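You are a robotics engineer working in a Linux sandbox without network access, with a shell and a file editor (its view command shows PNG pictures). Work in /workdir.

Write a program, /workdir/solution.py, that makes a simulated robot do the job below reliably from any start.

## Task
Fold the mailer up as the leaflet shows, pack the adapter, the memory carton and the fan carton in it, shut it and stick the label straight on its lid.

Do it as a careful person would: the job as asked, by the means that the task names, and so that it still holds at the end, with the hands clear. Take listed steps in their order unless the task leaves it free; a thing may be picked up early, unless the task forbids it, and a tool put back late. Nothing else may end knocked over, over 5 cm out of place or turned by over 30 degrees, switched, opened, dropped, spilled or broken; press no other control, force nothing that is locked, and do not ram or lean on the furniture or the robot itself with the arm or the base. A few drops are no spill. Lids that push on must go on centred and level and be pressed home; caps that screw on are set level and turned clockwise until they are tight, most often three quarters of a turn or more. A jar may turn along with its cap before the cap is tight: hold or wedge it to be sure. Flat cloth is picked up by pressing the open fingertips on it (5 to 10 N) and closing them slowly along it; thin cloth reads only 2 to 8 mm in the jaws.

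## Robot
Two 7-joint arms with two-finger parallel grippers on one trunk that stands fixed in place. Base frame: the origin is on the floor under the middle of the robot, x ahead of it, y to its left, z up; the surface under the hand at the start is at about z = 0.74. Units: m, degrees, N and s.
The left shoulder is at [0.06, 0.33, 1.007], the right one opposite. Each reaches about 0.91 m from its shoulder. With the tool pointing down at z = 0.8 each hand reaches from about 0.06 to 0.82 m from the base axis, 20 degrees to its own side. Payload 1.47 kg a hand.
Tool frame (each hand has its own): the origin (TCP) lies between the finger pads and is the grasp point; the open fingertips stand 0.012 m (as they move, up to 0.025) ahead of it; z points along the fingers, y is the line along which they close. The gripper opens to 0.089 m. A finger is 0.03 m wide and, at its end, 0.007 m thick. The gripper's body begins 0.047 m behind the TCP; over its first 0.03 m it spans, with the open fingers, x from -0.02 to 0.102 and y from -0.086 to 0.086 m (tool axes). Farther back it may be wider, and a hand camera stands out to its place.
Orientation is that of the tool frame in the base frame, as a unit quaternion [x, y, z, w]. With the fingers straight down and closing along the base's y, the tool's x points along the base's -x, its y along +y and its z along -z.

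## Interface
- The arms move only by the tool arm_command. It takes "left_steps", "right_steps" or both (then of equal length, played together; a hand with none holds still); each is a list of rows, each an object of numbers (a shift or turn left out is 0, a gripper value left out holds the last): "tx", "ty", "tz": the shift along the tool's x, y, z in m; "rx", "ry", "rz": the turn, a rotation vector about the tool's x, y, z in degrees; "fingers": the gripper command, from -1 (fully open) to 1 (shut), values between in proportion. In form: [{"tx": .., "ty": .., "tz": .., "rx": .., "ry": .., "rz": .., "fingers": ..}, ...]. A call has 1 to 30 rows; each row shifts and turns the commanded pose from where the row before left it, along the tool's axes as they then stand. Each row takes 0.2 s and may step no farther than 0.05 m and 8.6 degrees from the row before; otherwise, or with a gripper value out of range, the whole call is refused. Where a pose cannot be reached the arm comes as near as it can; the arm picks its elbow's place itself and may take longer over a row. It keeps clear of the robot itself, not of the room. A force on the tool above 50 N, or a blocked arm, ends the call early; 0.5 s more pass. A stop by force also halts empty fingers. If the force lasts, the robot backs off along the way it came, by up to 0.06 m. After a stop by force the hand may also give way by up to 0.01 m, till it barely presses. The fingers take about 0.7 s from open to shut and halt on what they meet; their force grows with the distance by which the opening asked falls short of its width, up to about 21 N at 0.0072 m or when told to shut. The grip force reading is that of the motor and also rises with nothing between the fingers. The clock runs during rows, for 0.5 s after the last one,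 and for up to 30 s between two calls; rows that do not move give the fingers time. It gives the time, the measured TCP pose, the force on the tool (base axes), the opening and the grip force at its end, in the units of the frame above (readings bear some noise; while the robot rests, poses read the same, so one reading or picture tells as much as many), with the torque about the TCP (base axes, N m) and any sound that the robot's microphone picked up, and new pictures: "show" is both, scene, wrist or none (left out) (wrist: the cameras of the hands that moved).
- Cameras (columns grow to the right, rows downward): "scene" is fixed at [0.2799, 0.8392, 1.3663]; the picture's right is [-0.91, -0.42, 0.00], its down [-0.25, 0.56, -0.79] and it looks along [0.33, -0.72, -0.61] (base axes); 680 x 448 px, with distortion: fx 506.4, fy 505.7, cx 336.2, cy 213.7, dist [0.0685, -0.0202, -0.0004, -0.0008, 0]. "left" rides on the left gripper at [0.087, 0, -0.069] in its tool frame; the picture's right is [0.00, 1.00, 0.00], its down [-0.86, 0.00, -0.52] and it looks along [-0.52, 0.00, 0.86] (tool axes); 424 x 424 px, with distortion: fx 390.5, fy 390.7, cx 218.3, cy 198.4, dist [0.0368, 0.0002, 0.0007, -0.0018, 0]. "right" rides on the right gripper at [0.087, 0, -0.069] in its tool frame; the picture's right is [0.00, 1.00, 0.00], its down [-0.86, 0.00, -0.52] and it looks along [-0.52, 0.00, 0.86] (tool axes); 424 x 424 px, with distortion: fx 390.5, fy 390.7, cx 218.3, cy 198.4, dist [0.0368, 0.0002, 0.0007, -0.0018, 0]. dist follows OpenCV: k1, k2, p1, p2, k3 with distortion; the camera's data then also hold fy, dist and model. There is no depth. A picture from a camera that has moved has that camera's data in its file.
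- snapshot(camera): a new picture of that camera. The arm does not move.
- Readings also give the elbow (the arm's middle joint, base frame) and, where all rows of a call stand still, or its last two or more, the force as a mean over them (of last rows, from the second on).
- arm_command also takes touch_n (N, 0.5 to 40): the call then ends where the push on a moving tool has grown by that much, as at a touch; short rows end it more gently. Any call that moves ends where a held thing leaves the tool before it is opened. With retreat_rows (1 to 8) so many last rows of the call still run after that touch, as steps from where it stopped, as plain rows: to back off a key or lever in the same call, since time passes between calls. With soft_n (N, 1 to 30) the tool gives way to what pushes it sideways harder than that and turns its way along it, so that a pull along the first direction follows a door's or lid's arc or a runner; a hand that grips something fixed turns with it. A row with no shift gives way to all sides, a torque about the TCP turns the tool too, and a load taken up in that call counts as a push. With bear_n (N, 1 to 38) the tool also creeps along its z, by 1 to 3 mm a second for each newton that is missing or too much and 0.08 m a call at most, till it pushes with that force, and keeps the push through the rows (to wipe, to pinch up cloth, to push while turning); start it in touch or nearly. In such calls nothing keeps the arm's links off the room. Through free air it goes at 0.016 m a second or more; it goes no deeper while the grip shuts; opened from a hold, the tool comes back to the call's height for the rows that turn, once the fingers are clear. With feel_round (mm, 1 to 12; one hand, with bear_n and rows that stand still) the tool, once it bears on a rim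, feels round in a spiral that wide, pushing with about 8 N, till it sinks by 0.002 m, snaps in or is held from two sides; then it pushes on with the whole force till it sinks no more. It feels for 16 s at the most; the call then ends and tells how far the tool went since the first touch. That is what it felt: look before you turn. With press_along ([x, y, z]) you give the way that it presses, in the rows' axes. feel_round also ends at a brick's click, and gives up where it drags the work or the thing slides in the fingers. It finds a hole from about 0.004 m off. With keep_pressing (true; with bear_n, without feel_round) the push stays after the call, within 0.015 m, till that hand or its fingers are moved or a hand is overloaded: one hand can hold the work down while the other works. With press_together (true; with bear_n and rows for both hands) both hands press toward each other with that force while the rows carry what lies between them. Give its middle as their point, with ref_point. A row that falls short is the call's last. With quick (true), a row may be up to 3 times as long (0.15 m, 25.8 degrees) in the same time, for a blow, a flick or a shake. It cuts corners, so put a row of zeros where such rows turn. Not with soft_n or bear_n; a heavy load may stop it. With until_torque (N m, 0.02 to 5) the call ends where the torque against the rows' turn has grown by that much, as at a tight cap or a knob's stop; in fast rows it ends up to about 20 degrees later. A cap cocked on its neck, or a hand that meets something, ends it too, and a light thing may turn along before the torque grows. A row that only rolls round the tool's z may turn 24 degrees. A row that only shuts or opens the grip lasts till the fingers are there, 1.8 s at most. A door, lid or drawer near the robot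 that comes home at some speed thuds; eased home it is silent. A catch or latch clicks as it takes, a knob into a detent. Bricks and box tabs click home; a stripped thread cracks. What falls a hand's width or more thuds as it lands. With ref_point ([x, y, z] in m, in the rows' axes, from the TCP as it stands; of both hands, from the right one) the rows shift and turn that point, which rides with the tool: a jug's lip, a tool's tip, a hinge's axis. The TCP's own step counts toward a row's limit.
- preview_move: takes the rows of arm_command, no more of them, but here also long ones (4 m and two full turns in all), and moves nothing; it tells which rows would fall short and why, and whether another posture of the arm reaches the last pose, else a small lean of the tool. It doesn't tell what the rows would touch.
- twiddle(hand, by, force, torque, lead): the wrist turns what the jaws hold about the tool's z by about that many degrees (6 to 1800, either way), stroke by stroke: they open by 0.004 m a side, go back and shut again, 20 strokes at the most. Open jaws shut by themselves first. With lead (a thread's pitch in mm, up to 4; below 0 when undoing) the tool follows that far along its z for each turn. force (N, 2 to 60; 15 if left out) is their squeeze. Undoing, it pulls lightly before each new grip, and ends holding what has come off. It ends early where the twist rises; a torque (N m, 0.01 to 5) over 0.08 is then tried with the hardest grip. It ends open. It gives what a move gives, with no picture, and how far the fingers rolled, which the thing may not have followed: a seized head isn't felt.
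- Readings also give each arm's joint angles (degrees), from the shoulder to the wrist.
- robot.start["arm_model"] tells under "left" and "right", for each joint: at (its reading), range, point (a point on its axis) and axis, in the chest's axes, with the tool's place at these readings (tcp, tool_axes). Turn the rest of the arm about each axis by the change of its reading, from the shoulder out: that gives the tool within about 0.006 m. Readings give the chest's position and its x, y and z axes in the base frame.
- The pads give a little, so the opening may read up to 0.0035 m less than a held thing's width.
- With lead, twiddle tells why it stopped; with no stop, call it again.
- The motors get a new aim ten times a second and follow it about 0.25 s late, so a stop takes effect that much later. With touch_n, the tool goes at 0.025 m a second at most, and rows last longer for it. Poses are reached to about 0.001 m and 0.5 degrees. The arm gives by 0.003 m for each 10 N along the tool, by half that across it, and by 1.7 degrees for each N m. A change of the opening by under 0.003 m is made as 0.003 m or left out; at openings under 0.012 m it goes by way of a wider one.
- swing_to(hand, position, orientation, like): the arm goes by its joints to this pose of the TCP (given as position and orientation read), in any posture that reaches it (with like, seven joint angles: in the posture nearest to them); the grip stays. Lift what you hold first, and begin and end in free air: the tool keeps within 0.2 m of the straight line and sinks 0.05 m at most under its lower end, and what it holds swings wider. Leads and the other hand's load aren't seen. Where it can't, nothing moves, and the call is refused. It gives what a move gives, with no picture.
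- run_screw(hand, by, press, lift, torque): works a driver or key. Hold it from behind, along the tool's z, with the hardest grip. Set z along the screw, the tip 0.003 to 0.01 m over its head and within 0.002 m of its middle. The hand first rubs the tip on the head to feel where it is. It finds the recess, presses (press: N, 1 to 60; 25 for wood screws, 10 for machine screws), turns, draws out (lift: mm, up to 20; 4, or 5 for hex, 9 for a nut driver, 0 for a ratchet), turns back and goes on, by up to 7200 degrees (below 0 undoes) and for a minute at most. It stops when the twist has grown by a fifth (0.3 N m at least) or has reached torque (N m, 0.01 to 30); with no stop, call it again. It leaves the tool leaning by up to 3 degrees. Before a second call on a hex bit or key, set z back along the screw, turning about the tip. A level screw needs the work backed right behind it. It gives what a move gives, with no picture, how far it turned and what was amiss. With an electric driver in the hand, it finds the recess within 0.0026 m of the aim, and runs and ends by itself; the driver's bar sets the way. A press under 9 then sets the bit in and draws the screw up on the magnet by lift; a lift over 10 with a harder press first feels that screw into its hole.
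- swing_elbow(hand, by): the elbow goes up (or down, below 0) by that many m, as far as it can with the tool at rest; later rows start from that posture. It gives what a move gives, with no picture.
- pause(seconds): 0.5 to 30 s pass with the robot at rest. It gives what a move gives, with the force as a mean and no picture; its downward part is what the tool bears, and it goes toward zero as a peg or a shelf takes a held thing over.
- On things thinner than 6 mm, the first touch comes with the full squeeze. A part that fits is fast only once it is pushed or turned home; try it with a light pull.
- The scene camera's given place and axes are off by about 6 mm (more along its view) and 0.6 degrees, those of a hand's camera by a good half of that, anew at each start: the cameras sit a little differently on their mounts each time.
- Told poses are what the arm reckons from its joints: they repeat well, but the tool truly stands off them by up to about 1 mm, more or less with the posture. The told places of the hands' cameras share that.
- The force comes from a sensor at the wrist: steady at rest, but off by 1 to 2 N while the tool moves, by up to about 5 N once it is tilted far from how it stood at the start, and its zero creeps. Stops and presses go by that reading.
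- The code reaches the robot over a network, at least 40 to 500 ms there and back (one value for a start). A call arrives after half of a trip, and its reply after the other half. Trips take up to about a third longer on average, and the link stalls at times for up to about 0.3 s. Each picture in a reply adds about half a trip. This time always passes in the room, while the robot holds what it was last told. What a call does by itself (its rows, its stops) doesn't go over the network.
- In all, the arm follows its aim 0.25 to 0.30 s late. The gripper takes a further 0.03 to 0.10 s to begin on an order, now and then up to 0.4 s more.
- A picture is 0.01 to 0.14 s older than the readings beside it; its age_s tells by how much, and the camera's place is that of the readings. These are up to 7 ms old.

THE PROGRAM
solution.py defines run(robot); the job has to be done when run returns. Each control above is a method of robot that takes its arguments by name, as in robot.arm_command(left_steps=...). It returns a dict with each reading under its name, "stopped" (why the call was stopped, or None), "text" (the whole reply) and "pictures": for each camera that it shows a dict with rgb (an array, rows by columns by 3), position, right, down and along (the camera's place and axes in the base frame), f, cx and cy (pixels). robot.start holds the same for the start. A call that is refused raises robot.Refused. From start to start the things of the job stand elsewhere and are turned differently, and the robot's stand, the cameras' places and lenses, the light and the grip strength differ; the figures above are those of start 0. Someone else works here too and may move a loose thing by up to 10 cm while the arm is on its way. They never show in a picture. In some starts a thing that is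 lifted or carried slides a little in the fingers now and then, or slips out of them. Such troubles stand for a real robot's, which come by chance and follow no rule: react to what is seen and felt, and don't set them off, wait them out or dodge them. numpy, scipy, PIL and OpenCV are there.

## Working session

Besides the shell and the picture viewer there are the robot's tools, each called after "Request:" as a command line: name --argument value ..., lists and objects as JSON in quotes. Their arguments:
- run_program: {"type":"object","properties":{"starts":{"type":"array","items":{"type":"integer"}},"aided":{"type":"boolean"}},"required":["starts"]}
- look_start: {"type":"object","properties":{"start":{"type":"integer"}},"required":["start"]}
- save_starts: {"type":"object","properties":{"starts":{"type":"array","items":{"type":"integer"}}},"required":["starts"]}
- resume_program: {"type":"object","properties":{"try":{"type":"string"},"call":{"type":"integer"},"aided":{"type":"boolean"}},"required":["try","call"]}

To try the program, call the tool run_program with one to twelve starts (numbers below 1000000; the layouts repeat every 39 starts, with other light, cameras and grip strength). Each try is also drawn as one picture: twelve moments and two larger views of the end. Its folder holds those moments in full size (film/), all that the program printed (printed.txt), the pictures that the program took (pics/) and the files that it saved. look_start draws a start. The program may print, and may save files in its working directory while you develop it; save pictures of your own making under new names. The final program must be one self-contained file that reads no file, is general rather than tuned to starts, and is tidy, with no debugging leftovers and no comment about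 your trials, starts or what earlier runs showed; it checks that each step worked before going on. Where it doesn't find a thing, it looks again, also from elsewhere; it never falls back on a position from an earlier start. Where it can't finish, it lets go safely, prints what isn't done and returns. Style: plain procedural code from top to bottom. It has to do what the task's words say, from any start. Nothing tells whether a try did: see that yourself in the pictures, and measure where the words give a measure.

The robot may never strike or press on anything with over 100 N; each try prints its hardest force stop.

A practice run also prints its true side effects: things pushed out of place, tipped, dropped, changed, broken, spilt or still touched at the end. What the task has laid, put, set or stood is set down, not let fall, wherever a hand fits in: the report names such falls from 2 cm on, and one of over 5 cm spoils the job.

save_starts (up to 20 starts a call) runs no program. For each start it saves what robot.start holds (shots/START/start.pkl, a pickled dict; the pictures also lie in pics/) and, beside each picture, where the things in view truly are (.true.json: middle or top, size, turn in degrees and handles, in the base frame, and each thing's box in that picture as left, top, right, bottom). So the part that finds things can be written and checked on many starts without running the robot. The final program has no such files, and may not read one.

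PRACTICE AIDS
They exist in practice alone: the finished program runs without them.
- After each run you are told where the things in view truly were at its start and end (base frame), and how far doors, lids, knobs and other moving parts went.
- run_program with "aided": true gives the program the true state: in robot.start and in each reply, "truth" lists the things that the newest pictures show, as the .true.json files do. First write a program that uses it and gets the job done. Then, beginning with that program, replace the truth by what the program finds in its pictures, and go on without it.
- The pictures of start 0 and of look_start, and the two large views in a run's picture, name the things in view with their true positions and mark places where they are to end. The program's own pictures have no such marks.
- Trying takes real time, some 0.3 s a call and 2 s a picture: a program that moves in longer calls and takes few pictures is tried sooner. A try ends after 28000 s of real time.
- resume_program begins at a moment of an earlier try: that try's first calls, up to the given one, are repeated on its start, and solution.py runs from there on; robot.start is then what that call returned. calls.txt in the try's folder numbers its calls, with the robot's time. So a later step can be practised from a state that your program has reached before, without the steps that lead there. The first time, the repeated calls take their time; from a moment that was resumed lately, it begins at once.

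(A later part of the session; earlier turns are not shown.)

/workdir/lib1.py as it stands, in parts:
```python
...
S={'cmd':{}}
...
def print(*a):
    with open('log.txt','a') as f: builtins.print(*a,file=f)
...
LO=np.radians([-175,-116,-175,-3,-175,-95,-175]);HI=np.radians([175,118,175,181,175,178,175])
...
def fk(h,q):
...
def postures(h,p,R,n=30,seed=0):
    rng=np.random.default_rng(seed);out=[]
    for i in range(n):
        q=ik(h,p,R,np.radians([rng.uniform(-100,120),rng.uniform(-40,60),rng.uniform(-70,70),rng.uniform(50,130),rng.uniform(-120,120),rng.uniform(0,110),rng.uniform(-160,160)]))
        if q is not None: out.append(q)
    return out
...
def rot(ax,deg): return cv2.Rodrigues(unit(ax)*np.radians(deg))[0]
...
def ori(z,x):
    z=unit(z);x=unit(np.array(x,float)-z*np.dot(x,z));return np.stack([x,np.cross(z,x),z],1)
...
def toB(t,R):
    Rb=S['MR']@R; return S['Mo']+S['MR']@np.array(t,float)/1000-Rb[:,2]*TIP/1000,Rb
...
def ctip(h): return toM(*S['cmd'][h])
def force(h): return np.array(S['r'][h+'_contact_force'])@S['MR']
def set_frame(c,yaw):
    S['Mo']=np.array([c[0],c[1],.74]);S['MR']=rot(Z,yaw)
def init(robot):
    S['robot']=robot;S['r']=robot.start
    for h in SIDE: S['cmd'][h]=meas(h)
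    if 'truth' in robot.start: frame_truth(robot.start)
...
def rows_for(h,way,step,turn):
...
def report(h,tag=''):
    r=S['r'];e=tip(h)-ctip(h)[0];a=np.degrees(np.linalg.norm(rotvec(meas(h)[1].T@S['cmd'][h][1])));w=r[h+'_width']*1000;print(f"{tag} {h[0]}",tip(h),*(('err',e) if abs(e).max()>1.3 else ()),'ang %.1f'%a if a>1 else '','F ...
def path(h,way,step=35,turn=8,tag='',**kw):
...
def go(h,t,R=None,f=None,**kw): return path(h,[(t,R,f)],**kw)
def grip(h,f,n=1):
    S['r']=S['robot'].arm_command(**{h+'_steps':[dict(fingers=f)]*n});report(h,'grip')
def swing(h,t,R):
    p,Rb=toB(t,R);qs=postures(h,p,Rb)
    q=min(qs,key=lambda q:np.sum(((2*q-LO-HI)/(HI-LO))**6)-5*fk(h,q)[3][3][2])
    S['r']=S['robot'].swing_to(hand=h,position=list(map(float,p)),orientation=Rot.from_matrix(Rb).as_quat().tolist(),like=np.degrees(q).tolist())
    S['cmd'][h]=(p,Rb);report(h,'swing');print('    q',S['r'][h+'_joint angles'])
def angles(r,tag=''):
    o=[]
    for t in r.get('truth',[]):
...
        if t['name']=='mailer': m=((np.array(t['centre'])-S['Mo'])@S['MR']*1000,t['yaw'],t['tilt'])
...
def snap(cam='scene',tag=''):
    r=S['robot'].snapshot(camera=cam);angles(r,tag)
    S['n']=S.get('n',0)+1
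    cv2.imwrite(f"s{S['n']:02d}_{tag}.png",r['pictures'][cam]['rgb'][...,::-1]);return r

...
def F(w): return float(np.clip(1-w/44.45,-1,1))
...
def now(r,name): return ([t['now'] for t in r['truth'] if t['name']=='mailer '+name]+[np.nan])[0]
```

```bash
cd /workdir; ls; cat lib1.py; echo ------; diff lib1.py solution.py
```

```text
kin.py
lg
lib0.py
lib1.py
pics
runs
shots
solution.py
start0
tools
v
import numpy as np, cv2, json, pickle
from scipy.spatial.transform import Rotation as Rot
np.set_printoptions(precision=1, suppress=True, linewidth=200)
S={'cmd':{}}
import builtins
def print(*a):
    with open('log.txt','a') as f: builtins.print(*a,file=f)
PT=np.array([[0,0,0],[0,0,0],[0,0,.293],[.0525,0,.293],[-.025,0,.6355],[-.025,0,.6355],[-.101,0,.7325],[-.101,0,.8823]])
LO=np.radians([-175,-116,-175,-3,-175,-95,-175]);HI=np.radians([175,118,175,181,175,178,175])
SIDE={'left':1,'right':-1}
def fk(h,q):
    s=-SIDE[h];R=np.eye(3);p=np.array([.06,-.33*s,1.007]);P=[];A=[]
    for j in range(7):
        P.append(p)
        if j%2: 
            c,n=np.cos(q[j]),np.sin(q[j]);A.append(R[:,1]);R=R@np.array([[c,0,n],[0,1,0],[-n,0,c]])
        else:
            c,n=np.cos(q[j]),s*np.sin(q[j]);A.append(s*R[:,2]);R=R@np.array([[c,-n,0],[n,c,0],[0,0,1]])
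        p=p+R@(PT[j+1]-PT[j])
    P=np.array(P);A=np.array(A)
    return p,R*[-1,-1,1],np.vstack([np.cross(A,p-P).T,A.T]),P
def rotvec(R):
    return cv2.Rodrigues(R)[0].ravel()
def ik(h,p1,R1,q,it=60):
    q=np.array(q,float)
    for i in range(it):
        p,R,J,P=fk(h,q);e=np.r_[p1-p,.3*rotvec(R1@R.T)]
        n=np.linalg.norm(e)
        if n<2e-4: return q
        J[3:]*=.3
        d=J.T@np.linalg.solve(J@J.T+(1e-5+.3*n*n)*np.eye(6),e)
        q=np.clip(q+d*min(1,.4/abs(d).max()),LO+.03,HI-.03)
    return None
def postures(h,p,R,n=30,seed=0):
    rng=np.random.default_rng(seed);out=[]
    for i in range(n):
        q=ik(h,p,R,np.radians([rng.uniform(-100,120),rng.uniform(-40,60),rng.uniform(-70,70),rng.uniform(50,130),rng.uniform(-120,120),rng.uniform(0,110),rng.uniform(-160,160)]))
        if q is not None: out.append(q)
    return out
TIP=24.2
def unit(v): v=np.array(v,float); return v/np.linalg.norm(v)
def rot(ax,deg): return cv2.Rodrigues(unit(ax)*np.radians(deg))[0]
X,Y,Z=np.eye(3)
def ori(z,x):
    z=unit(z);x=unit(np.array(x,float)-z*np.dot(x,z));return np.stack([x,np.cross(z,x),z],1)
def meas(h):
    r=S['r']; return np.array(r[h+'_position']), Rot.from_quat(r[h+'_orientation']).as_matrix()
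def toB(t,R):
    Rb=S['MR']@R; return S['Mo']+S['MR']@np.array(t,float)/1000-Rb[:,2]*TIP/1000,Rb
def toM(p,Rb):
    return (p+Rb[:,2]*TIP/1000-S['Mo'])@S['MR']*1000,S['MR'].T@Rb
def tip(h): return toM(*meas(h))[0]
def ctip(h): return toM(*S['cmd'][h])
def force(h): return np.array(S['r'][h+'_contact_force'])@S['MR']
def set_frame(c,yaw):
    S['Mo']=np.array([c[0],c[1],.74]);S['MR']=rot(Z,yaw)
def init(robot):
    S['robot']=robot;S['r']=robot.start
    for h in SIDE: S['cmd'][h]=meas(h)
    if 'truth' in robot.start: frame_truth(robot.start)
def frame_truth(r):
    T={t['name']:t for t in r['truth']}
    if 'mailer' in T: set_frame(T['mailer']['centre'],T['mailer']['yaw'])
def rows_for(h,way,step,turn):
    p,R=S['cmd'][h];rows=[]
    for w in way:
        t0,R0=toM(p,R);t1=np.array(w[0],float);R1=w[1] if w[1] is not None else R0;f=w[2] if len(w)>2 else None
        rv=rotvec(R0.T@R1);a=np.degrees(np.linalg.norm(rv))
        n=max(1,int(np.ceil(max(np.linalg.norm(t1-t0)/step,a/turn)-1e-6)))
        for i in range(1,n+1):
            pn,Rn=toB(t0+(t1-t0)*i/n,R0@cv2.Rodrigues(rv*i/n)[0])
            row=dict(zip(('tx','ty','tz','rx','ry','rz'),map(float,np.r_[R.T@(pn-p),np.degrees(rotvec(R.T@Rn))])))
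            if f is not None: row['fingers']=f
            rows.append(row);p,R=pn,Rn
    return rows,(p,R)
def report(h,tag=''):
    r=S['r'];e=tip(h)-ctip(h)[0];a=np.degrees(np.linalg.norm(rotvec(meas(h)[1].T@S['cmd'][h][1])));w=r[h+'_width']*1000;print(f"{tag} {h[0]}",tip(h),*(('err',e) if abs(e).max()>1.3 else ()),'ang %.1f'%a if a>1 else '','F',force(h),'w %.1f'%w if w>0 else '',(r['stopped'] or '')[:70],r.get('sound',''))
def path(h,way,step=35,turn=8,tag='',**kw):
    rows,end=rows_for(h,way,step,turn)
    for i in range(0,len(rows),30):
        S['r']=r=S['robot'].arm_command(**{h+'_steps':rows[i:i+30]},**kw)
        if r['stopped']: break
    if r['stopped'] or 'bear_n' in kw:
        p0,R0=S['cmd'][h];p=meas(h)[0];d=end[0]-p0
        if len(way)==1 and 'touch_n' in kw and np.linalg.norm(d)>1e-5: S['cmd'][h]=(p0+d*np.dot(p-p0,d)/np.dot(d,d),R0)
        else: S['cmd'][h]=meas(h)
    else: S['cmd'][h]=end
    report(h,tag)
    return r
def go(h,t,R=None,f=None,**kw): return path(h,[(t,R,f)],**kw)
def grip(h,f,n=1):
    S['r']=S['robot'].arm_command(**{h+'_steps':[dict(fingers=f)]*n});report(h,'grip')
def swing(h,t,R):
    p,Rb=toB(t,R);qs=postures(h,p,Rb)
    q=min(qs,key=lambda q:np.sum(((2*q-LO-HI)/(HI-LO))**6)-5*fk(h,q)[3][3][2])
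    S['r']=S['robot'].swing_to(hand=h,position=list(map(float,p)),orientation=Rot.from_matrix(Rb).as_quat().tolist(),like=np.degrees(q).tolist())
    S['cmd'][h]=(p,Rb);report(h,'swing');print('    q',S['r'][h+'_joint angles'])
def angles(r,tag=''):
    o=[]
    for t in r.get('truth',[]):
        if 'now' in t and abs(t['now'])>=1.5: o.append(''.join(w[0] for w in t['name'].split()[1:]).upper()+'=%.1f'%t['now'])
        if t['name']=='mailer': m=((np.array(t['centre'])-S['Mo'])@S['MR']*1000,t['yaw'],t['tilt'])
    print('   ',tag,'ANG',' '.join(sorted(o)),*m)
def snap(cam='scene',tag=''):
    r=S['robot'].snapshot(camera=cam);angles(r,tag)
    S['n']=S.get('n',0)+1
    cv2.imwrite(f"s{S['n']:02d}_{tag}.png",r['pictures'][cam]['rgb'][...,::-1]);return r

def hold(h,n=10):
    S['r']=S['robot'].arm_command(**{h+'_steps':[{}]*6},bear_n=n,keep_pressing=True);report(h,'hold')
def F(w): return float(np.clip(1-w/44.45,-1,1))
def short(w): return 54.26-np.sqrt(55**2-(w/2-9)**2)
def now(r,name): return ([t['now'] for t in r['truth'] if t['name']=='mailer '+name]+[np.nan])[0]
------
113a114,133
> def fw(th,x=0,psi=35,r=34,off=0):
>     Q=rot(X,-th);e=Q@[0,-1,0];n=Q@Z
>     z=-e*np.cos(np.radians(psi))+X*np.sin(np.radians(psi))
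>     return np.array([x,-59,1.5])+e*r+n*off,ori(z,e-X)
> def run(robot):
>     init(robot)
>     go('right',ctip('right')[0]+[100,0,0])
>     t,R=fw(20)
>     grip('left',F(60))
>     swing('left',t-R[:,2]*80+Z*30,R)
>     go('left',t-R[:,2]*60);go('left',t);snap('left');grip('left',1);snap()
>     prev=20
>     for a,b in ((20,0),(40,15),(60,35),(90,65),(105,80),(115,90),(125,100)):
>         for th in np.arange(prev,a+1,10)[1:]:
>             path('left',[fw(th)],turn=4);print('   tq',np.array(S['r']['left_torque'])@S['MR']*100)
>         path('left',[fw(a)],turn=4);snap(tag=str(a))
>         t,R=fw(a)
>         grip('left',F(50));snap(tag='open');
>         S['r']=robot.pause(seconds=5);r=snap(tag='open');b=now(r,'front wall')
>         path('left',[fw(b)]);grip('left',1);prev=b
```

```bash
cd /workdir; cat tools/sheet.py; cat lg; cat tools/summ.py; cat tools/topv.py; ls runs; ls start0/pics
```

```text
import sys,glob,cv2,numpy as np,os
d=sys.argv[1] if len(sys.argv)>1 and sys.argv[1]!='-' else sorted(glob.glob('runs/*'))[-1]
fs=sorted(glob.glob(d+'/s[0-9]*.png'))
if len(sys.argv)>2: fs=fs[eval('slice('+sys.argv[2]+')')]
cols=int(sys.argv[3]) if len(sys.argv)>3 else 3
ims=[]
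for f in fs:
    im=cv2.imread(f);im=cv2.resize(im,None,fx=380/im.shape[0],fy=380/im.shape[0],interpolation=cv2.INTER_AREA)
    im=(255*(im/255.)**.8).astype(np.uint8)
    cv2.putText(im,os.path.basename(f)[:-4],(5,20),0,.6,(0,255,255),2);ims.append(im)
W=max(i.shape[1] for i in ims);ims=[np.pad(i,((0,0),(0,W-i.shape[1]),(0,0))) for i in ims]
while len(ims)%cols: ims.append(ims[0]*0)
cv2.imwrite('v/a.png',np.vstack([np.hstack(ims[i:i+cols]) for i in range(0,len(ims),cols)]))
#!/bin/bash
d=$(ls -d /workdir/runs/* | tail -1); cat $d/log.txt | tr -s ' ' | cut -c1-220
import json,pickle,numpy as np
for s in range(39):
    T={}
    for c in ('scene','left','right'):
        for t in json.load(open(f'shots/{s}/pics/000_{c}.true.json'))['things']: T[t['name']]=t
    st=pickle.load(open(f'shots/{s}/start.pkl','rb'))
    def f(n):
        t=T.get(n)
        if not t: return n+' none'
        return f"{n[:7]} {t['centre']} {t['yaw']:.0f} {[round(x*1000) for x in t['size']]}"
    print(s,f('mailer'),'|',f('label'),'|',f('label feeder'))
    print('    ',f('adapter'),'|',f('memory carton'),'|',f('fan carton'), len(T))
import pickle,numpy as np,cv2,sys
sys.path.insert(0,'tools')
from rect import project
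ims=[]
k=190
for s in range(40):
    st=pickle.load(open(f'shots/{s%39}/start.pkl','rb'))
    Y,X=np.meshgrid(0.8-np.arange(int(1.5*k))/k,1.1-np.arange(int(0.95*k))/k)
    P=np.stack([X,Y,0*X+.743],-1)
    pic=st['pictures']['scene'];uv=project(pic,P).astype(np.float32)
    im=cv2.remap(pic['rgb'][...,::-1],uv[...,0],uv[...,1],cv2.INTER_AREA)
    im=(255*(im/255.)**.7).astype(np.uint8)
    for x in (.3,.4,.5): cv2.line(im,(0,int((1.1-x)*k)),(400,int((1.1-x)*k)),(0,0,255) if x==.4 else (255,0,0),1)
    cv2.line(im,(int(.8*k),0),(int(.8*k),400),(255,0,0),1)
    cv2.putText(im,str(s),(3,18),0,.6,(0,255,255),2);ims.append(im)
cv2.imwrite('v/a.png',np.vstack([np.hstack(ims[i:i+5]) for i in range(0,40,5)]))
003_start9
004_start6
005_start35
006_start35
007_start35
008_start35
009_start35
010_start35
011_start35
012_start35
013_start35
014_start35
015_start6
000_left.json
000_left.png
000_right.json
000_right.png
000_scene.json
000_scene.png
```

View /workdir/start0/pics/000_scene.png

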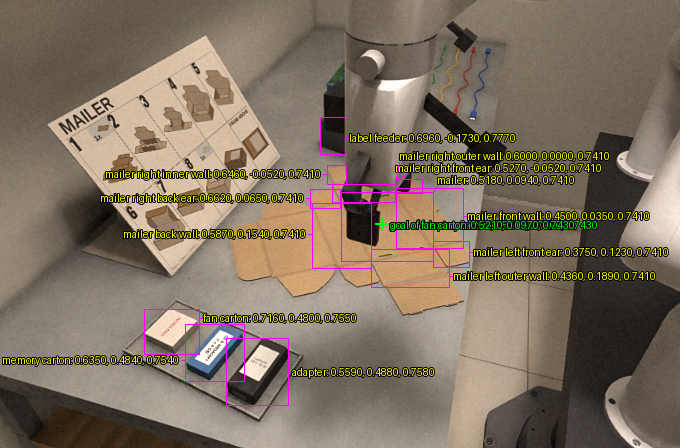

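```bash
cd /workdir; ls v runs/015_start6 runs/014_start35; python3 tools/topv.py
```

```text
runs/014_start35:
calls.txt
film
film.png
log.txt
pics
printed.txt
s01_.png
s02_5.png
s03_10.png
solution.py

runs/015_start6:
calls.txt
film
film.png
log.txt
pics
printed.txt
solution.py

v:
a.png
b.png
m0.png
m12.png
m18.png
m24.png
m30.png
m36.png
m6.png
```

View /workdir/v/a.png

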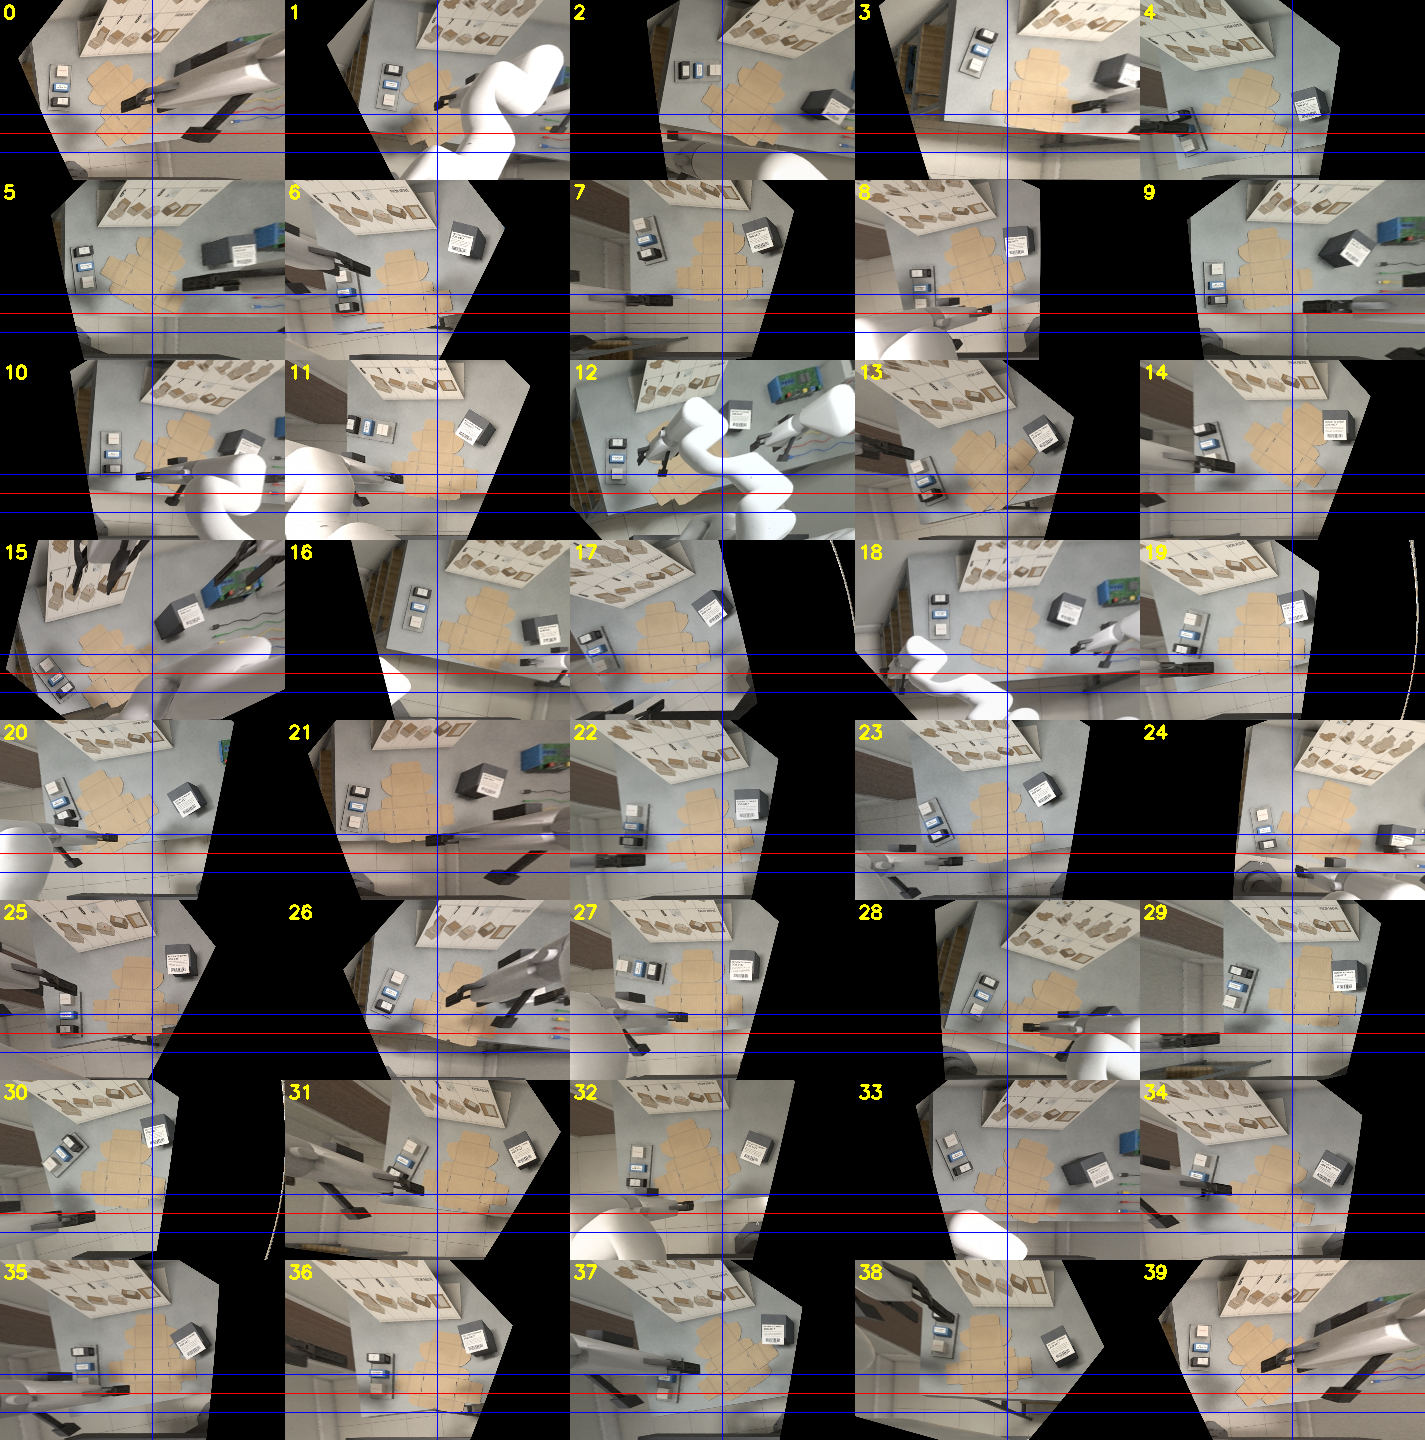

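```bash
cd /workdir; python3 - <<'E'
s=open('lib1.py').read()
old=s[s.index("def swing(h,t,R):"):s.index("def angles(r")]
new='''def swing(h,t,R):
    p,Rb=toB(t,R);qs=postures(h,p,Rb)
    qs.sort(key=lambda q:np.sum(((2*q-LO-HI)/(HI-LO))**6)-5*fk(h,q)[3][3][2])
    for q in qs[:3]+[None]:
        try:
            S['r']=S['robot'].swing_to(hand=h,position=list(map(float,p)),orientation=Rot.from_matrix(Rb).as_quat().tolist(),**({} if q is None else dict(like=np.degrees(q).tolist())))
            break
        except S['robot'].Refused as e: print('refused',e)
    S['cmd'][h]=(p,Rb);report(h,'swing');print('    q',S['r'][h+'_joint angles'])
'''
open('lib1.py','w').write(s.replace(old,new))
E
cat lib1.py > solution.py; cat >> solution.py <<'E'
def fw(th,x=-30,psi=20,r=30,off=0):
    Q=rot(X,-th);e=Q@[0,-1,0];n=Q@Z
    z=-e*np.cos(np.radians(psi))+X*np.sin(np.radians(psi))
    return np.array([x,-59,1.5])+e*r+n*off,ori(z,X)
def run(robot):
    init(robot)
    go('right',ctip('right')[0]+[100,0,0])
    t,R=fw(42,r=22)
    grip('left',F(86))
    swing('left',t-R[:,2]*50+Z*100,R)
    go('left',t-R[:,2]*50+Z*30);go('left',t+[0,-40,0]);go('left',t);snap('left');grip('left',1);snap()
    prev=42
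    for a in (42,60,75,90,105,115,125):
        for th in np.arange(prev,a+1,6)[1:]:
            path('left',[fw(th,r=22)],turn=4);print('   th',th,'tq',np.array(S['r']['left_torque'])@S['MR']*100)
        path('left',[fw(a,r=22)],turn=4);snap(tag=str(a))
        grip('left',F(70));snap(tag='open');
        S['r']=robot.pause(seconds=5);r=snap(tag='open');b=now(r,'front wall')
        grip('left',1);prev=a
E
```

```text
(no output)
```

Request:
run_program --starts '[6]' --aided true

```text
start 6: the program ran to its end; ended at 86 s after 72 calls; force stops 0; side effects: none; picture: runs/016_start6/film.png
truly, at the start (base frame, m): mailer middle [0.421, 0.153, 0.741], turned -80.0 degrees; adapter middle [0.408, 0.443, 0.758], turned 98.0 degrees; mailer inside top [0.425, 0.154, 0.743], turned -80.0 degrees; memory carton middle [0.483, 0.454, 0.754], turned 98.0 degrees; fan carton middle [0.564, 0.465, 0.755], turned 98.0 degrees; label middle [0.695, -0.173, 0.815], turned -103.0 degrees; mailer right outer wall middle [0.442, 0.03, 0.741], turned to -0.0 degrees (shut 90.0, open 0.0); mailer right wall top middle [0.448, -0.005, 0.741], turned to 0.0 degrees (shut 90.0, open 0.0); mailer right inner wall middle [0.453, -0.038, 0.741], turned to 0.0 degrees (shut 90.0, open 0.0); mailer right back ear middle [0.528, 0.054, 0.741], turned to 0.0 degrees (shut 90.0, open 0.0); mailer right front ear middle [0.352, 0.023, 0.741], turned to -0.0 degrees (shut 90.0, open 0.0); mailer back wall middle [0.51, 0.168, 0.741], turned to -0.0 degrees (shut 90.0, open 0.0); mailer right lid wing middle [0.616, 0.08, 0.741], turned to 0.0 degrees (shut 90.0, open 0.0); mailer front wall middle [0.332, 0.138, 0.741], turned to -0.0 degrees (shut 90.0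, open 0.0); mailer lid middle [0.597, 0.183, 0.741], turned to -0.0 degrees (shut 90.0, open 0.0); grey work tray middle [0.489, 0.454, 0.744], turned 98.0 degrees
truly, at the end (base frame, m): mailer middle [0.421, 0.153, 0.741], turned -80.0 degrees; adapter middle [0.408, 0.443, 0.758], turned 98.0 degrees; mailer inside top [0.425, 0.154, 0.743], turned -80.0 degrees; memory carton middle [0.483, 0.454, 0.754], turned 98.0 degrees; fan carton middle [0.564, 0.465, 0.755], turned 98.0 degrees; label middle [0.695, -0.173, 0.815], turned -103.0 degrees; grey work tray middle [0.489, 0.454, 0.744], turned 98.0 degrees; mailer left inner wall middle [0.388, 0.344, 0.741], turned to 0.0 degrees (shut 90.0, open 0.0); mailer right inner wall middle [0.453, -0.038, 0.741], turned to 0.0 degrees (shut 90.0, open 0.0); mailer right wall top middle [0.448, -0.005, 0.741], turned to 0.0 degrees (shut 90.0, open 0.0); mailer left wall top middle [0.393, 0.31, 0.741], turned to 0.0 degrees (shut 90.0, open 0.0); mailer right outer wall middle [0.442, 0.03, 0.741], turned to -0.0 degrees (shut 90.0, open 0.0); mailer right back ear middle [0.528, 0.054, 0.741], turned to 0.0 degrees (shut 90.0, open 0.0); mailer left back ear middle [0.489, 0.283, 0.741], turned to 0.0 degrees (shut 90.0, open 0.0); mailer left outer wall middle [0.399, 0.276, 0.741], turned to -0.0 degrees (shut 90.0, open 0.0); mailer right front ear middle [0.352, 0.023, 0.741], turned to -0.0 degrees (shut 90.0, open 0.0)
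truly, parts that move: mailer right outer wall turns from 90 (shut) to 0 (open) degrees: -0 at the start, -0 to -0 on the way, -0 at the end; mailer right wall top turns from 90 (shut) to 0 (open) degrees: 0 at the start, 0 to 0 on the way, 0 at the end; mailer right inner wall turns from 90 (shut) to 0 (open) degrees: 0 at the start, 0 to 0 on the way, 0 at the end; mailer right back ear turns from 90 (shut) to 0 (open) degrees: 0 at the start, 0 to 0 on the way, 0 at the end; mailer right front ear turns from 90 (shut) to 0 (open) degrees: -0 at the start, -0 to -0 on the way, -0 at the end; mailer back wall turns from 90 (shut) to 0 (open) degrees: -0 at the start, -0 to -0 on the way, -0 at the end; mailer right lid wing turns from 90 (shut) to 0 (open) degrees: 0 at the start, 0 to 0 on the way, 0 at the end; mailer front wall turns from 90 (shut) to 0 (open) degrees: -0 at the start, -0 to -0 on the way, -0 at the end
```

```bash
cd /workdir; ./lg; python3 tools/sheet.py - 0,12,1 3
```

```text
 r [227.6 18.7 244.8] F [-0.1 0. 0.1] w 88.8 
grip l [-324.7 46.6 322.2] F [-0.1 0. 0. ] w 85.9 
refused it found no way there; nothing moved
refused it found no way there; nothing moved
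refused it found no way there; nothing moved
refused it found no way there; nothing moved
swing l [-324.7 46.6 322.2] err [-277.6 156.9 174.5] ang 101.5 F [-0.1 0. 0. ] w 85.9 
 q [-30.8, -18.8, 6.2, 116.2, 2.0, 82.5, 154.8]
 l [-373.7 71.3 277.1] err [-326.6 181.6 199.4] ang 101.5 F [-0. -0.2 0.1] w 85.9 
 l [-422.1 77.1 237.7] err [-392.1 192.4 221.5] ang 101.6 F [0.4 0. 0.8] w 85.9 
 l [-394. 81.7 208.7] err [-364. 157.1 192.5] ang 101.6 F [-0. -0.2 -0.1] w 85.9 
 ANG [0. 0. 1.] -80.0 0
grip l [-393.8 81.9 208.9] err [-363.8 157.3 192.7] ang 101.5 F [-0. -0.1 -0.1] 
 ANG [0. 0. 1.] -80.0 0
 l [-393.8 81.9 208.9] err [-363.8 157.3 192.7] ang 101.5 F [-0. -0.1 0.1] 
 42 ANG [0. 0. 1.] -80.0 0
grip l [-393.8 81.9 208.9] err [-363.8 157.3 192.7] ang 101.5 F [0. 0. 0.1] w 70.1 
 open ANG [0. 0. 1.] -80.0 0
 open ANG [0. 0. 1.] -80.0 0
grip l [-393.8 81.9 208.9] err [-363.8 157.3 192.7] ang 101.5 F [ 0. 0. -0.1] 
 l [-391.6 81.9 209.3] err [-361.6 155.6 191.5] ang 101.3 F [ 0.2 -0.1 -0.1] 
 th 48 tq [2.5 2.6 1. ]
 l [-390. 81.5 208.7] err [-360. 153.4 189.4] ang 101.6 F [-0.4 -0.1 0.1] 
 th 54 tq [ 1.9 -6.4 2. ]
 l [-387.9 81. 208.4] err [-357.9 151. 187.8] ang 101.6 F [-0.2 -0.3 -0.1] 
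 th 60 tq [4.1 0.3 0. ]
 l [-386.9 81.5 208.2] err [-356.9 151.5 187.7] ang 101.5 F [-0.1 -0.1 0.1] 
 60 ANG [0. 0. 1.] -80.0 0
grip l [-386.9 81.5 208.1] err [-356.9 151.5 187.6] ang 101.5 F [ 0.1 -0. 0.2] w 70.1 
 open ANG [0. 0. 1.] -80.0 0
 open ANG [0. 0. 1.] -80.0 0
grip l [-386.9 81.5 208.2] err [-356.9 151.5 187.7] ang 101.5 F [0.4 0. 0.2] 
 l [-385.5 80.3 207.6] err [-355.5 148.3 186. ] ang 101.5 F [ 0.2 -0.2 0.4] 
 th 66 tq [3.3 1.4 0. ]
 l [-383.4 80.7 206.5] err [-353.4 146.5 184. ] ang 101.3 F [ 0. -0.4 0.2] 
 th 72 tq [ 5.3 1.1 -1. ]
 l [-383. 80.4 205.4] err [-353. 145.1 182.6] ang 101.1 F [ 0.8 -0.1 -0.1] 
 75 ANG [0. 0. 1.] -80.0 0
grip l [-382.4 80.9 205.8] err [-352.4 145.6 183.1] ang 101.5 F [ 0.4 -0.2 0.2] w 70.1 
 open ANG [0. 0. 1.] -80.0 0
 open ANG [0. 0. 1.] -80.0 0
grip l [-382.4 80.9 205.8] err [-352.4 145.6 183.1] ang 101.5 F [ 0.4 -0.1 0.2] 
 l [-380.9 81. 204.5] err [-350.9 143.4 181.3] ang 101.8 F [ 0.4 -0.1 0.4] 
 th 81 tq [1.2 0.8 2. ]
 l [-379.3 80.8 202.7] err [-349.3 140.9 179.2] ang 101.3 F [ 0.1 0.1 -0.1] 
 th 87 tq [-0.6 2.1 3. ]
 l [-378.4 81.2 202.8] err [-348.4 140.2 179.3] ang 101.3 F [ 0.6 -0.1 0.3] 
 90 ANG [0. 0. 1.] -80.0 0
grip l [-378.3 81.5 202.8] err [-348.3 140.5 179.3] ang 101.4 F [ 0.3 -0.1 0.1] w 70.1 
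 open ANG [0. 0. 1.] -80.0 0
 open ANG [0. 0. 1.] -80.0 0
grip l [-378.3 81.5 202.8] err [-348.3 140.5 179.3] ang 101.4 F [0.3 0.1 0.2] 
 l [-377. 81.5 201.1] err [-347. 138.2 177.7] ang 101.5 F [-0.1 0.2 0.1] 
 th 96 tq [0. 0. 5.]
 l [-375.7 81.9 198.9] err [-345.7 136.3 175.8] ang 101.4 F [0.5 0. 0.4] 
 th 102 tq [-0.2 -1. 3. ]
 l [-375. 82.2 198.3] err [-345. 135.5 175.6] ang 101.4 F [0.9 0. 0.1] 
 105 ANG [0. 0. 1.] -80.0 0
grip l [-375. 82.2 198.3] err [-345. 135.5 175.6] ang 101.4 F [0.4 0.1 0.2] w 70.1 
 open ANG [0. 0. 1.] -80.0 0
 open ANG [0. 0. 1.] -80.0 0
grip l [-375. 82.2 198.3] err [-345. 135.5 175.6] ang 101.4 F [0.4 0. 0.3] 
 l [-373.2 83. 196.4] err [-343.2 134.1 174.4] ang 101.7 F [0.4 0.1 0.3] 
 th 111 tq [ 0.6 -2.1 4. ]
 l [-373.3 82.7 195.4] err [-343.3 132.4 174. ] ang 101.4 F [0.3 0.2 0.3] 
 115 ANG [0. 0. 1.] -80.0 0
grip l [-373.3 82.7 195.4] err [-343.3 132.4 174. ] ang 101.4 F [ 0.5 -0.1 0.2] w 70.1 
 open ANG [0. 0. 1.] -80.0 0
 open ANG [0. 0. 1.] -80.0 0
grip l [-373.3 82.7 195.4] err [-343.3 132.4 174. ] ang 101.4 F [0.4 0.2 0.3] 
 l [-372.7 83.8 193.1] err [-342.7 131.4 172.8] ang 101.3 F [0.5 0.1 0.5] 
 th 121 tq [ 2.1 -5.4 3. ]
 l [-372.3 83.7 191.4] err [-342.3 130. 171.9] ang 101.4 F [0.4 0.2 0.4] 
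 125 ANG [0. 0. 1.] -80.0 0
grip l [-372.1 83.8 191.5] err [-342.1 130.2 172. ] ang 101.4 F [0.4 0.2 0.5] w 70.1 
 open ANG [0. 0. 1.] -80.0 0
 open ANG [0. 0. 1.] -80.0 0
grip l [-372.1 83.8 191.5] err [-342.1 130.2 172. ] ang 101.4 F [0.7 0.3 0.4] 
```

View /workdir/runs/016_start6/film.png

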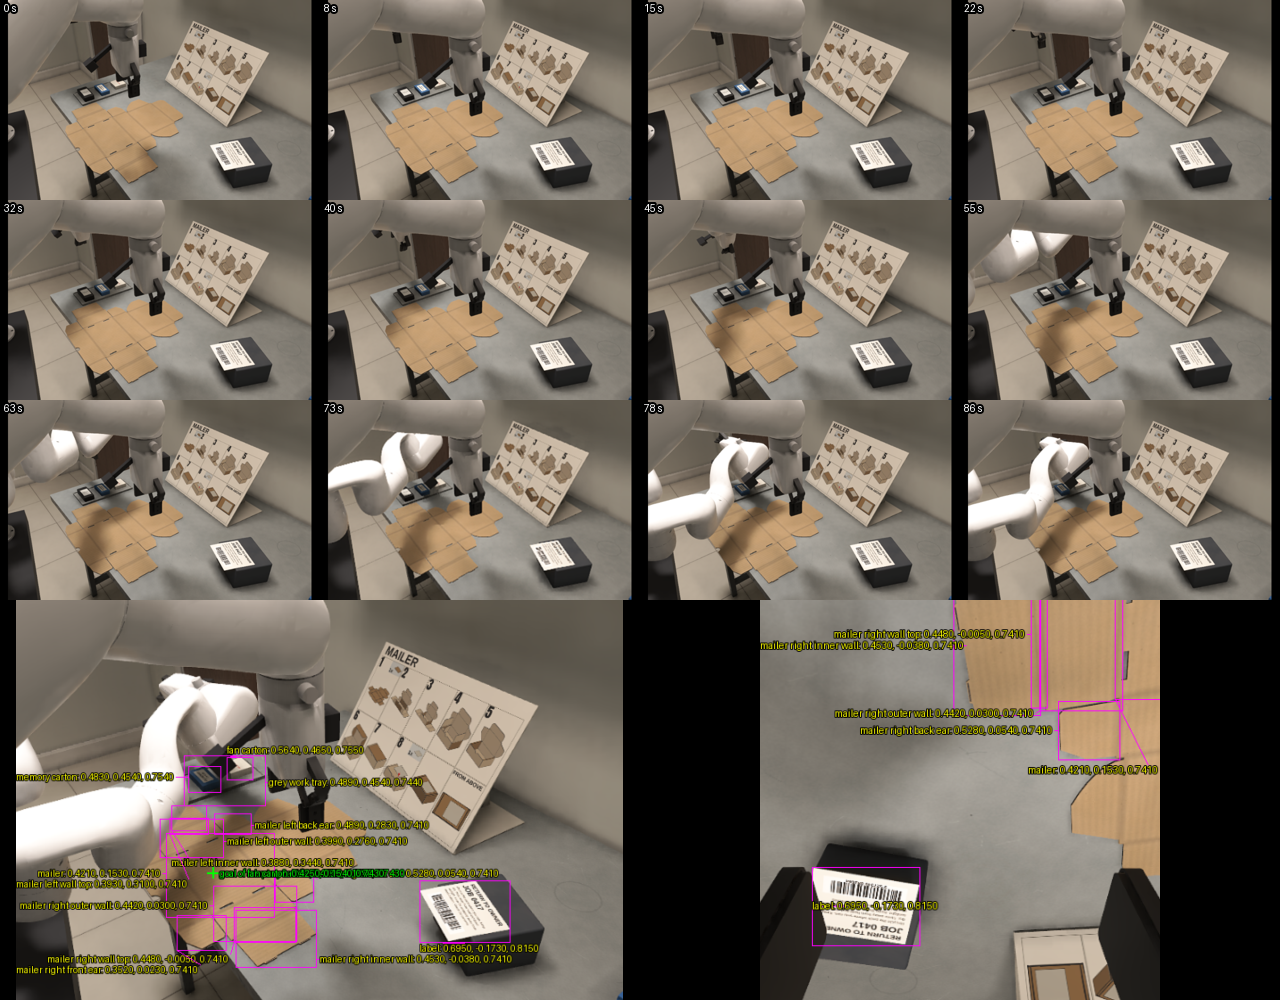

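```bash
cd /workdir; cat > /tmp/t.py <<'E'
exec(open('lib1.py').read())
print=builtins.print
set_frame([.421,.153],-80)
def fw(th,x=-30,psi=20,r=30,off=0,cam=1):
    Q=rot(X,-th);e=Q@[0,-1,0];n=Q@Z
    z=-e*np.cos(np.radians(psi))+X*np.sin(np.radians(psi))
    return np.array([x,-59,1.5])+e*r+n*off,ori(z,X*cam)
for h,psi,cam in (('left',20,1),('left',20,-1),('left',0,1),('left',0,-1),('right',0,1),('right',0,-1),('right',-20,1),('right',-20,-1)):
    t,R=fw(42,psi=psi,cam=cam);p,Rb=toB(t-R[:,2]*50+Z*100,R)
    qs=postures(h,p,Rb);qs.sort(key=lambda q:np.sum(((2*q-LO-HI)/(HI-LO))**6)-5*fk(h,q)[3][3][2])
    print(h,psi,cam,p*1000,len(qs))
    for q in qs[:3]: print('   ',np.degrees(q),fk(h,q)[3][3]*1000,fk(h,q)[3][5]*1000)
E
python3 /tmp/t.py
```

```text
left 20 1 [280.3 184.4 908.2] 5
    [   9.   -64.7   27.4  174.3 -143.5  -19.1   94.8] [-185.8  344.6 1174.2] [ 145.3  240.3 1121.1]
    [   4.   -68.4   25.5  176.7 -132.8  -22.3   79.7] [-195.9  325.2 1159. ] [ 146.4  259.5 1115.9]
    [ 25.8 -52.4  46.4 170.8 165.9 -16.3 173.3] [-145.6  387.1 1214.5] [  95.2  165.5 1087.3]
left 20 -1 [280.3 184.4 908.2] 3
    [ 28.4 -50.7  48.8 171.7 158.6 -16.8   4.7] [-138.8  392.8 1219.5] [  85.2  163.5 1076.1]
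    [ 23.3 -54.1  43.6 170.3 173.3 -16.  -18.4] [-151.7  381.8 1209.8] [ 105.4  170.5 1097.7]
    [  -2.4  -72.8   25.8  179.2 -122.6  -27.5 -113.2] [-204.7  296.  1138.8] [ 144.5  274.8 1108.5]
left 0 1 [281.4 158.9 911.2] 25
    [  12.4  -13.7   73.9  156.4  128.2  -46.2 -131.7] [  -4.9  292.7 1295.1] [  72.2   70.6 1034.2]
    [ 79.  -47.6  -9.  173.7 -63.   65.3  27.4] [  33.6  509.6 1242.9] [ 112.2  197.5 1102.4]
    [ 85.4 -48.4 -14.7 173.3 -65.8  69.5  29.4] [  58.4  515.9 1239.5] [ 113.8  196.7 1104.1]
left 0 -1 [281.4 158.9 911.2] 27
    [ 31.1  -7.2  56.8 157.6 122.4 -51.6  54.7] [  30.1  296.7 1301.3] [  67.5   76.6 1030.3]
    [ 55.2  -4.9  33.4 158.2 120.  -54.2  57.3] [  46.9  298.2 1302.7] [  65.7   79.1 1028.9]
    [ 13.5 -13.1  73.  156.5 127.6 -46.7  49. ] [  -1.6  293.2 1295.9] [  71.6   71.2 1033.8]
right 0 1 [281.4 158.9 911.2] 25
    [  44.3   12.5   37.2  123.7  -72.7   55.1 -150.2] [ 112.6 -234.4 1283.9] [ 137.2   66.5 1104.5]
    [  33.7   15.    49.   123.5  -75.3   58.3 -149.3] [ 128.7 -236.6 1281.1] [ 137.7   67.2 1105.2]
    [  32.2   15.4   50.7  123.5  -75.7   58.8 -149.2] [ 131.5 -237.  1280.6] [ 137.8   67.3 1105.3]
right 0 -1 [281.4 158.9 911.2] 28
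    [ 59.9  10.7  20.3 124.  -69.9  52.   28.8] [  95.8 -231.8 1285.7] [ 136.5   65.7 1103.6]
    [ 51.8  11.5  29.  123.9 -71.3  53.5  29.3] [ 103.8 -233.  1285. ] [ 136.8   66.1 1104. ]
    [ 79.8  10.   -0.7 124.3 -67.   48.8  27.5] [  78.8 -229.  1286.4] [ 135.6   64.7 1102.5]
right -20 1 [289.1 134.4 908.2] 28
    [ 62.8  17.5  26.1 133.4  78.8 -44.6  64.9] [ 100.2 -200.9 1272.2] [  75.4   41.8 1019.7]
    [  52.5    0.7   14.7  137.6 -101.1   24.3 -130.1] [  82.5 -278.8 1299.4] [ 192.6  -15.  1095.4]
    [  37.4    0.8   29.9  137.6 -101.1   24.5 -130.2] [  83.4 -279.2 1299.4] [ 192.6  -15.1 1095.3]
right -20 -1 [289.1 134.4 908.2] 28
    [  33.3    0.8   34.   137.6 -101.1   24.5   49.8] [  83.7 -279.3 1299.4] [ 192.6  -15.1 1095.3]
    [  47.2    0.7   20.   137.6 -101.1   24.4   49.9] [  82.8 -278.9 1299.4] [ 192.6  -15.1 1095.4]
    [  50.6    0.7   16.6  137.6 -101.1   24.3   49.9] [  82.6 -278.9 1299.4] [ 192.6  -15.  1095.4]
```

```bash
cd /workdir; cat lib1.py > solution.py; cat >> solution.py <<'E'
def fw(th,x=30,psi=0,r=30,off=0):
    Q=rot(X,-th);e=Q@[0,-1,0];n=Q@Z
    z=-e*np.cos(np.radians(psi))+X*np.sin(np.radians(psi))
    return np.array([x,-59,1.5])+e*r+n*off,ori(z,-X)
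def run(robot):
    init(robot);h='right'
    t,R=fw(42,r=22)
    grip(h,F(86))
    swing(h,t-R[:,2]*50+Z*100,R)
    go(h,t-R[:,2]*50+Z*30);go(h,t+[0,-40,0]);go(h,t);snap(h);grip(h,1);snap()
    prev=42
    for a in (42,60,75,90,105,115,125):
        for th in np.arange(prev,a+1,6)[1:]:
            S['r']=robot.arm_command(right_steps=rows_for(h,[fw(th,r=22)],35,4)[0]+[{}]*3);S['cmd'][h]=toB(*fw(th,r=22));print('   th',th,'F',force(h),'tq',np.array(S['r'][h+'_torque'])@S['MR']*100)
        path(h,[fw(a,r=22)],turn=4);snap(tag=str(a))
        grip(h,F(70));snap(tag='open');
        S['r']=robot.pause(seconds=5);r=snap(tag='open');b=now(r,'front wall');print('   F',force(h),'tq',np.array(S['r'][h+'_torque'])@S['MR']*100)
        grip(h,1);prev=a
E
```

```text
(no output)
```

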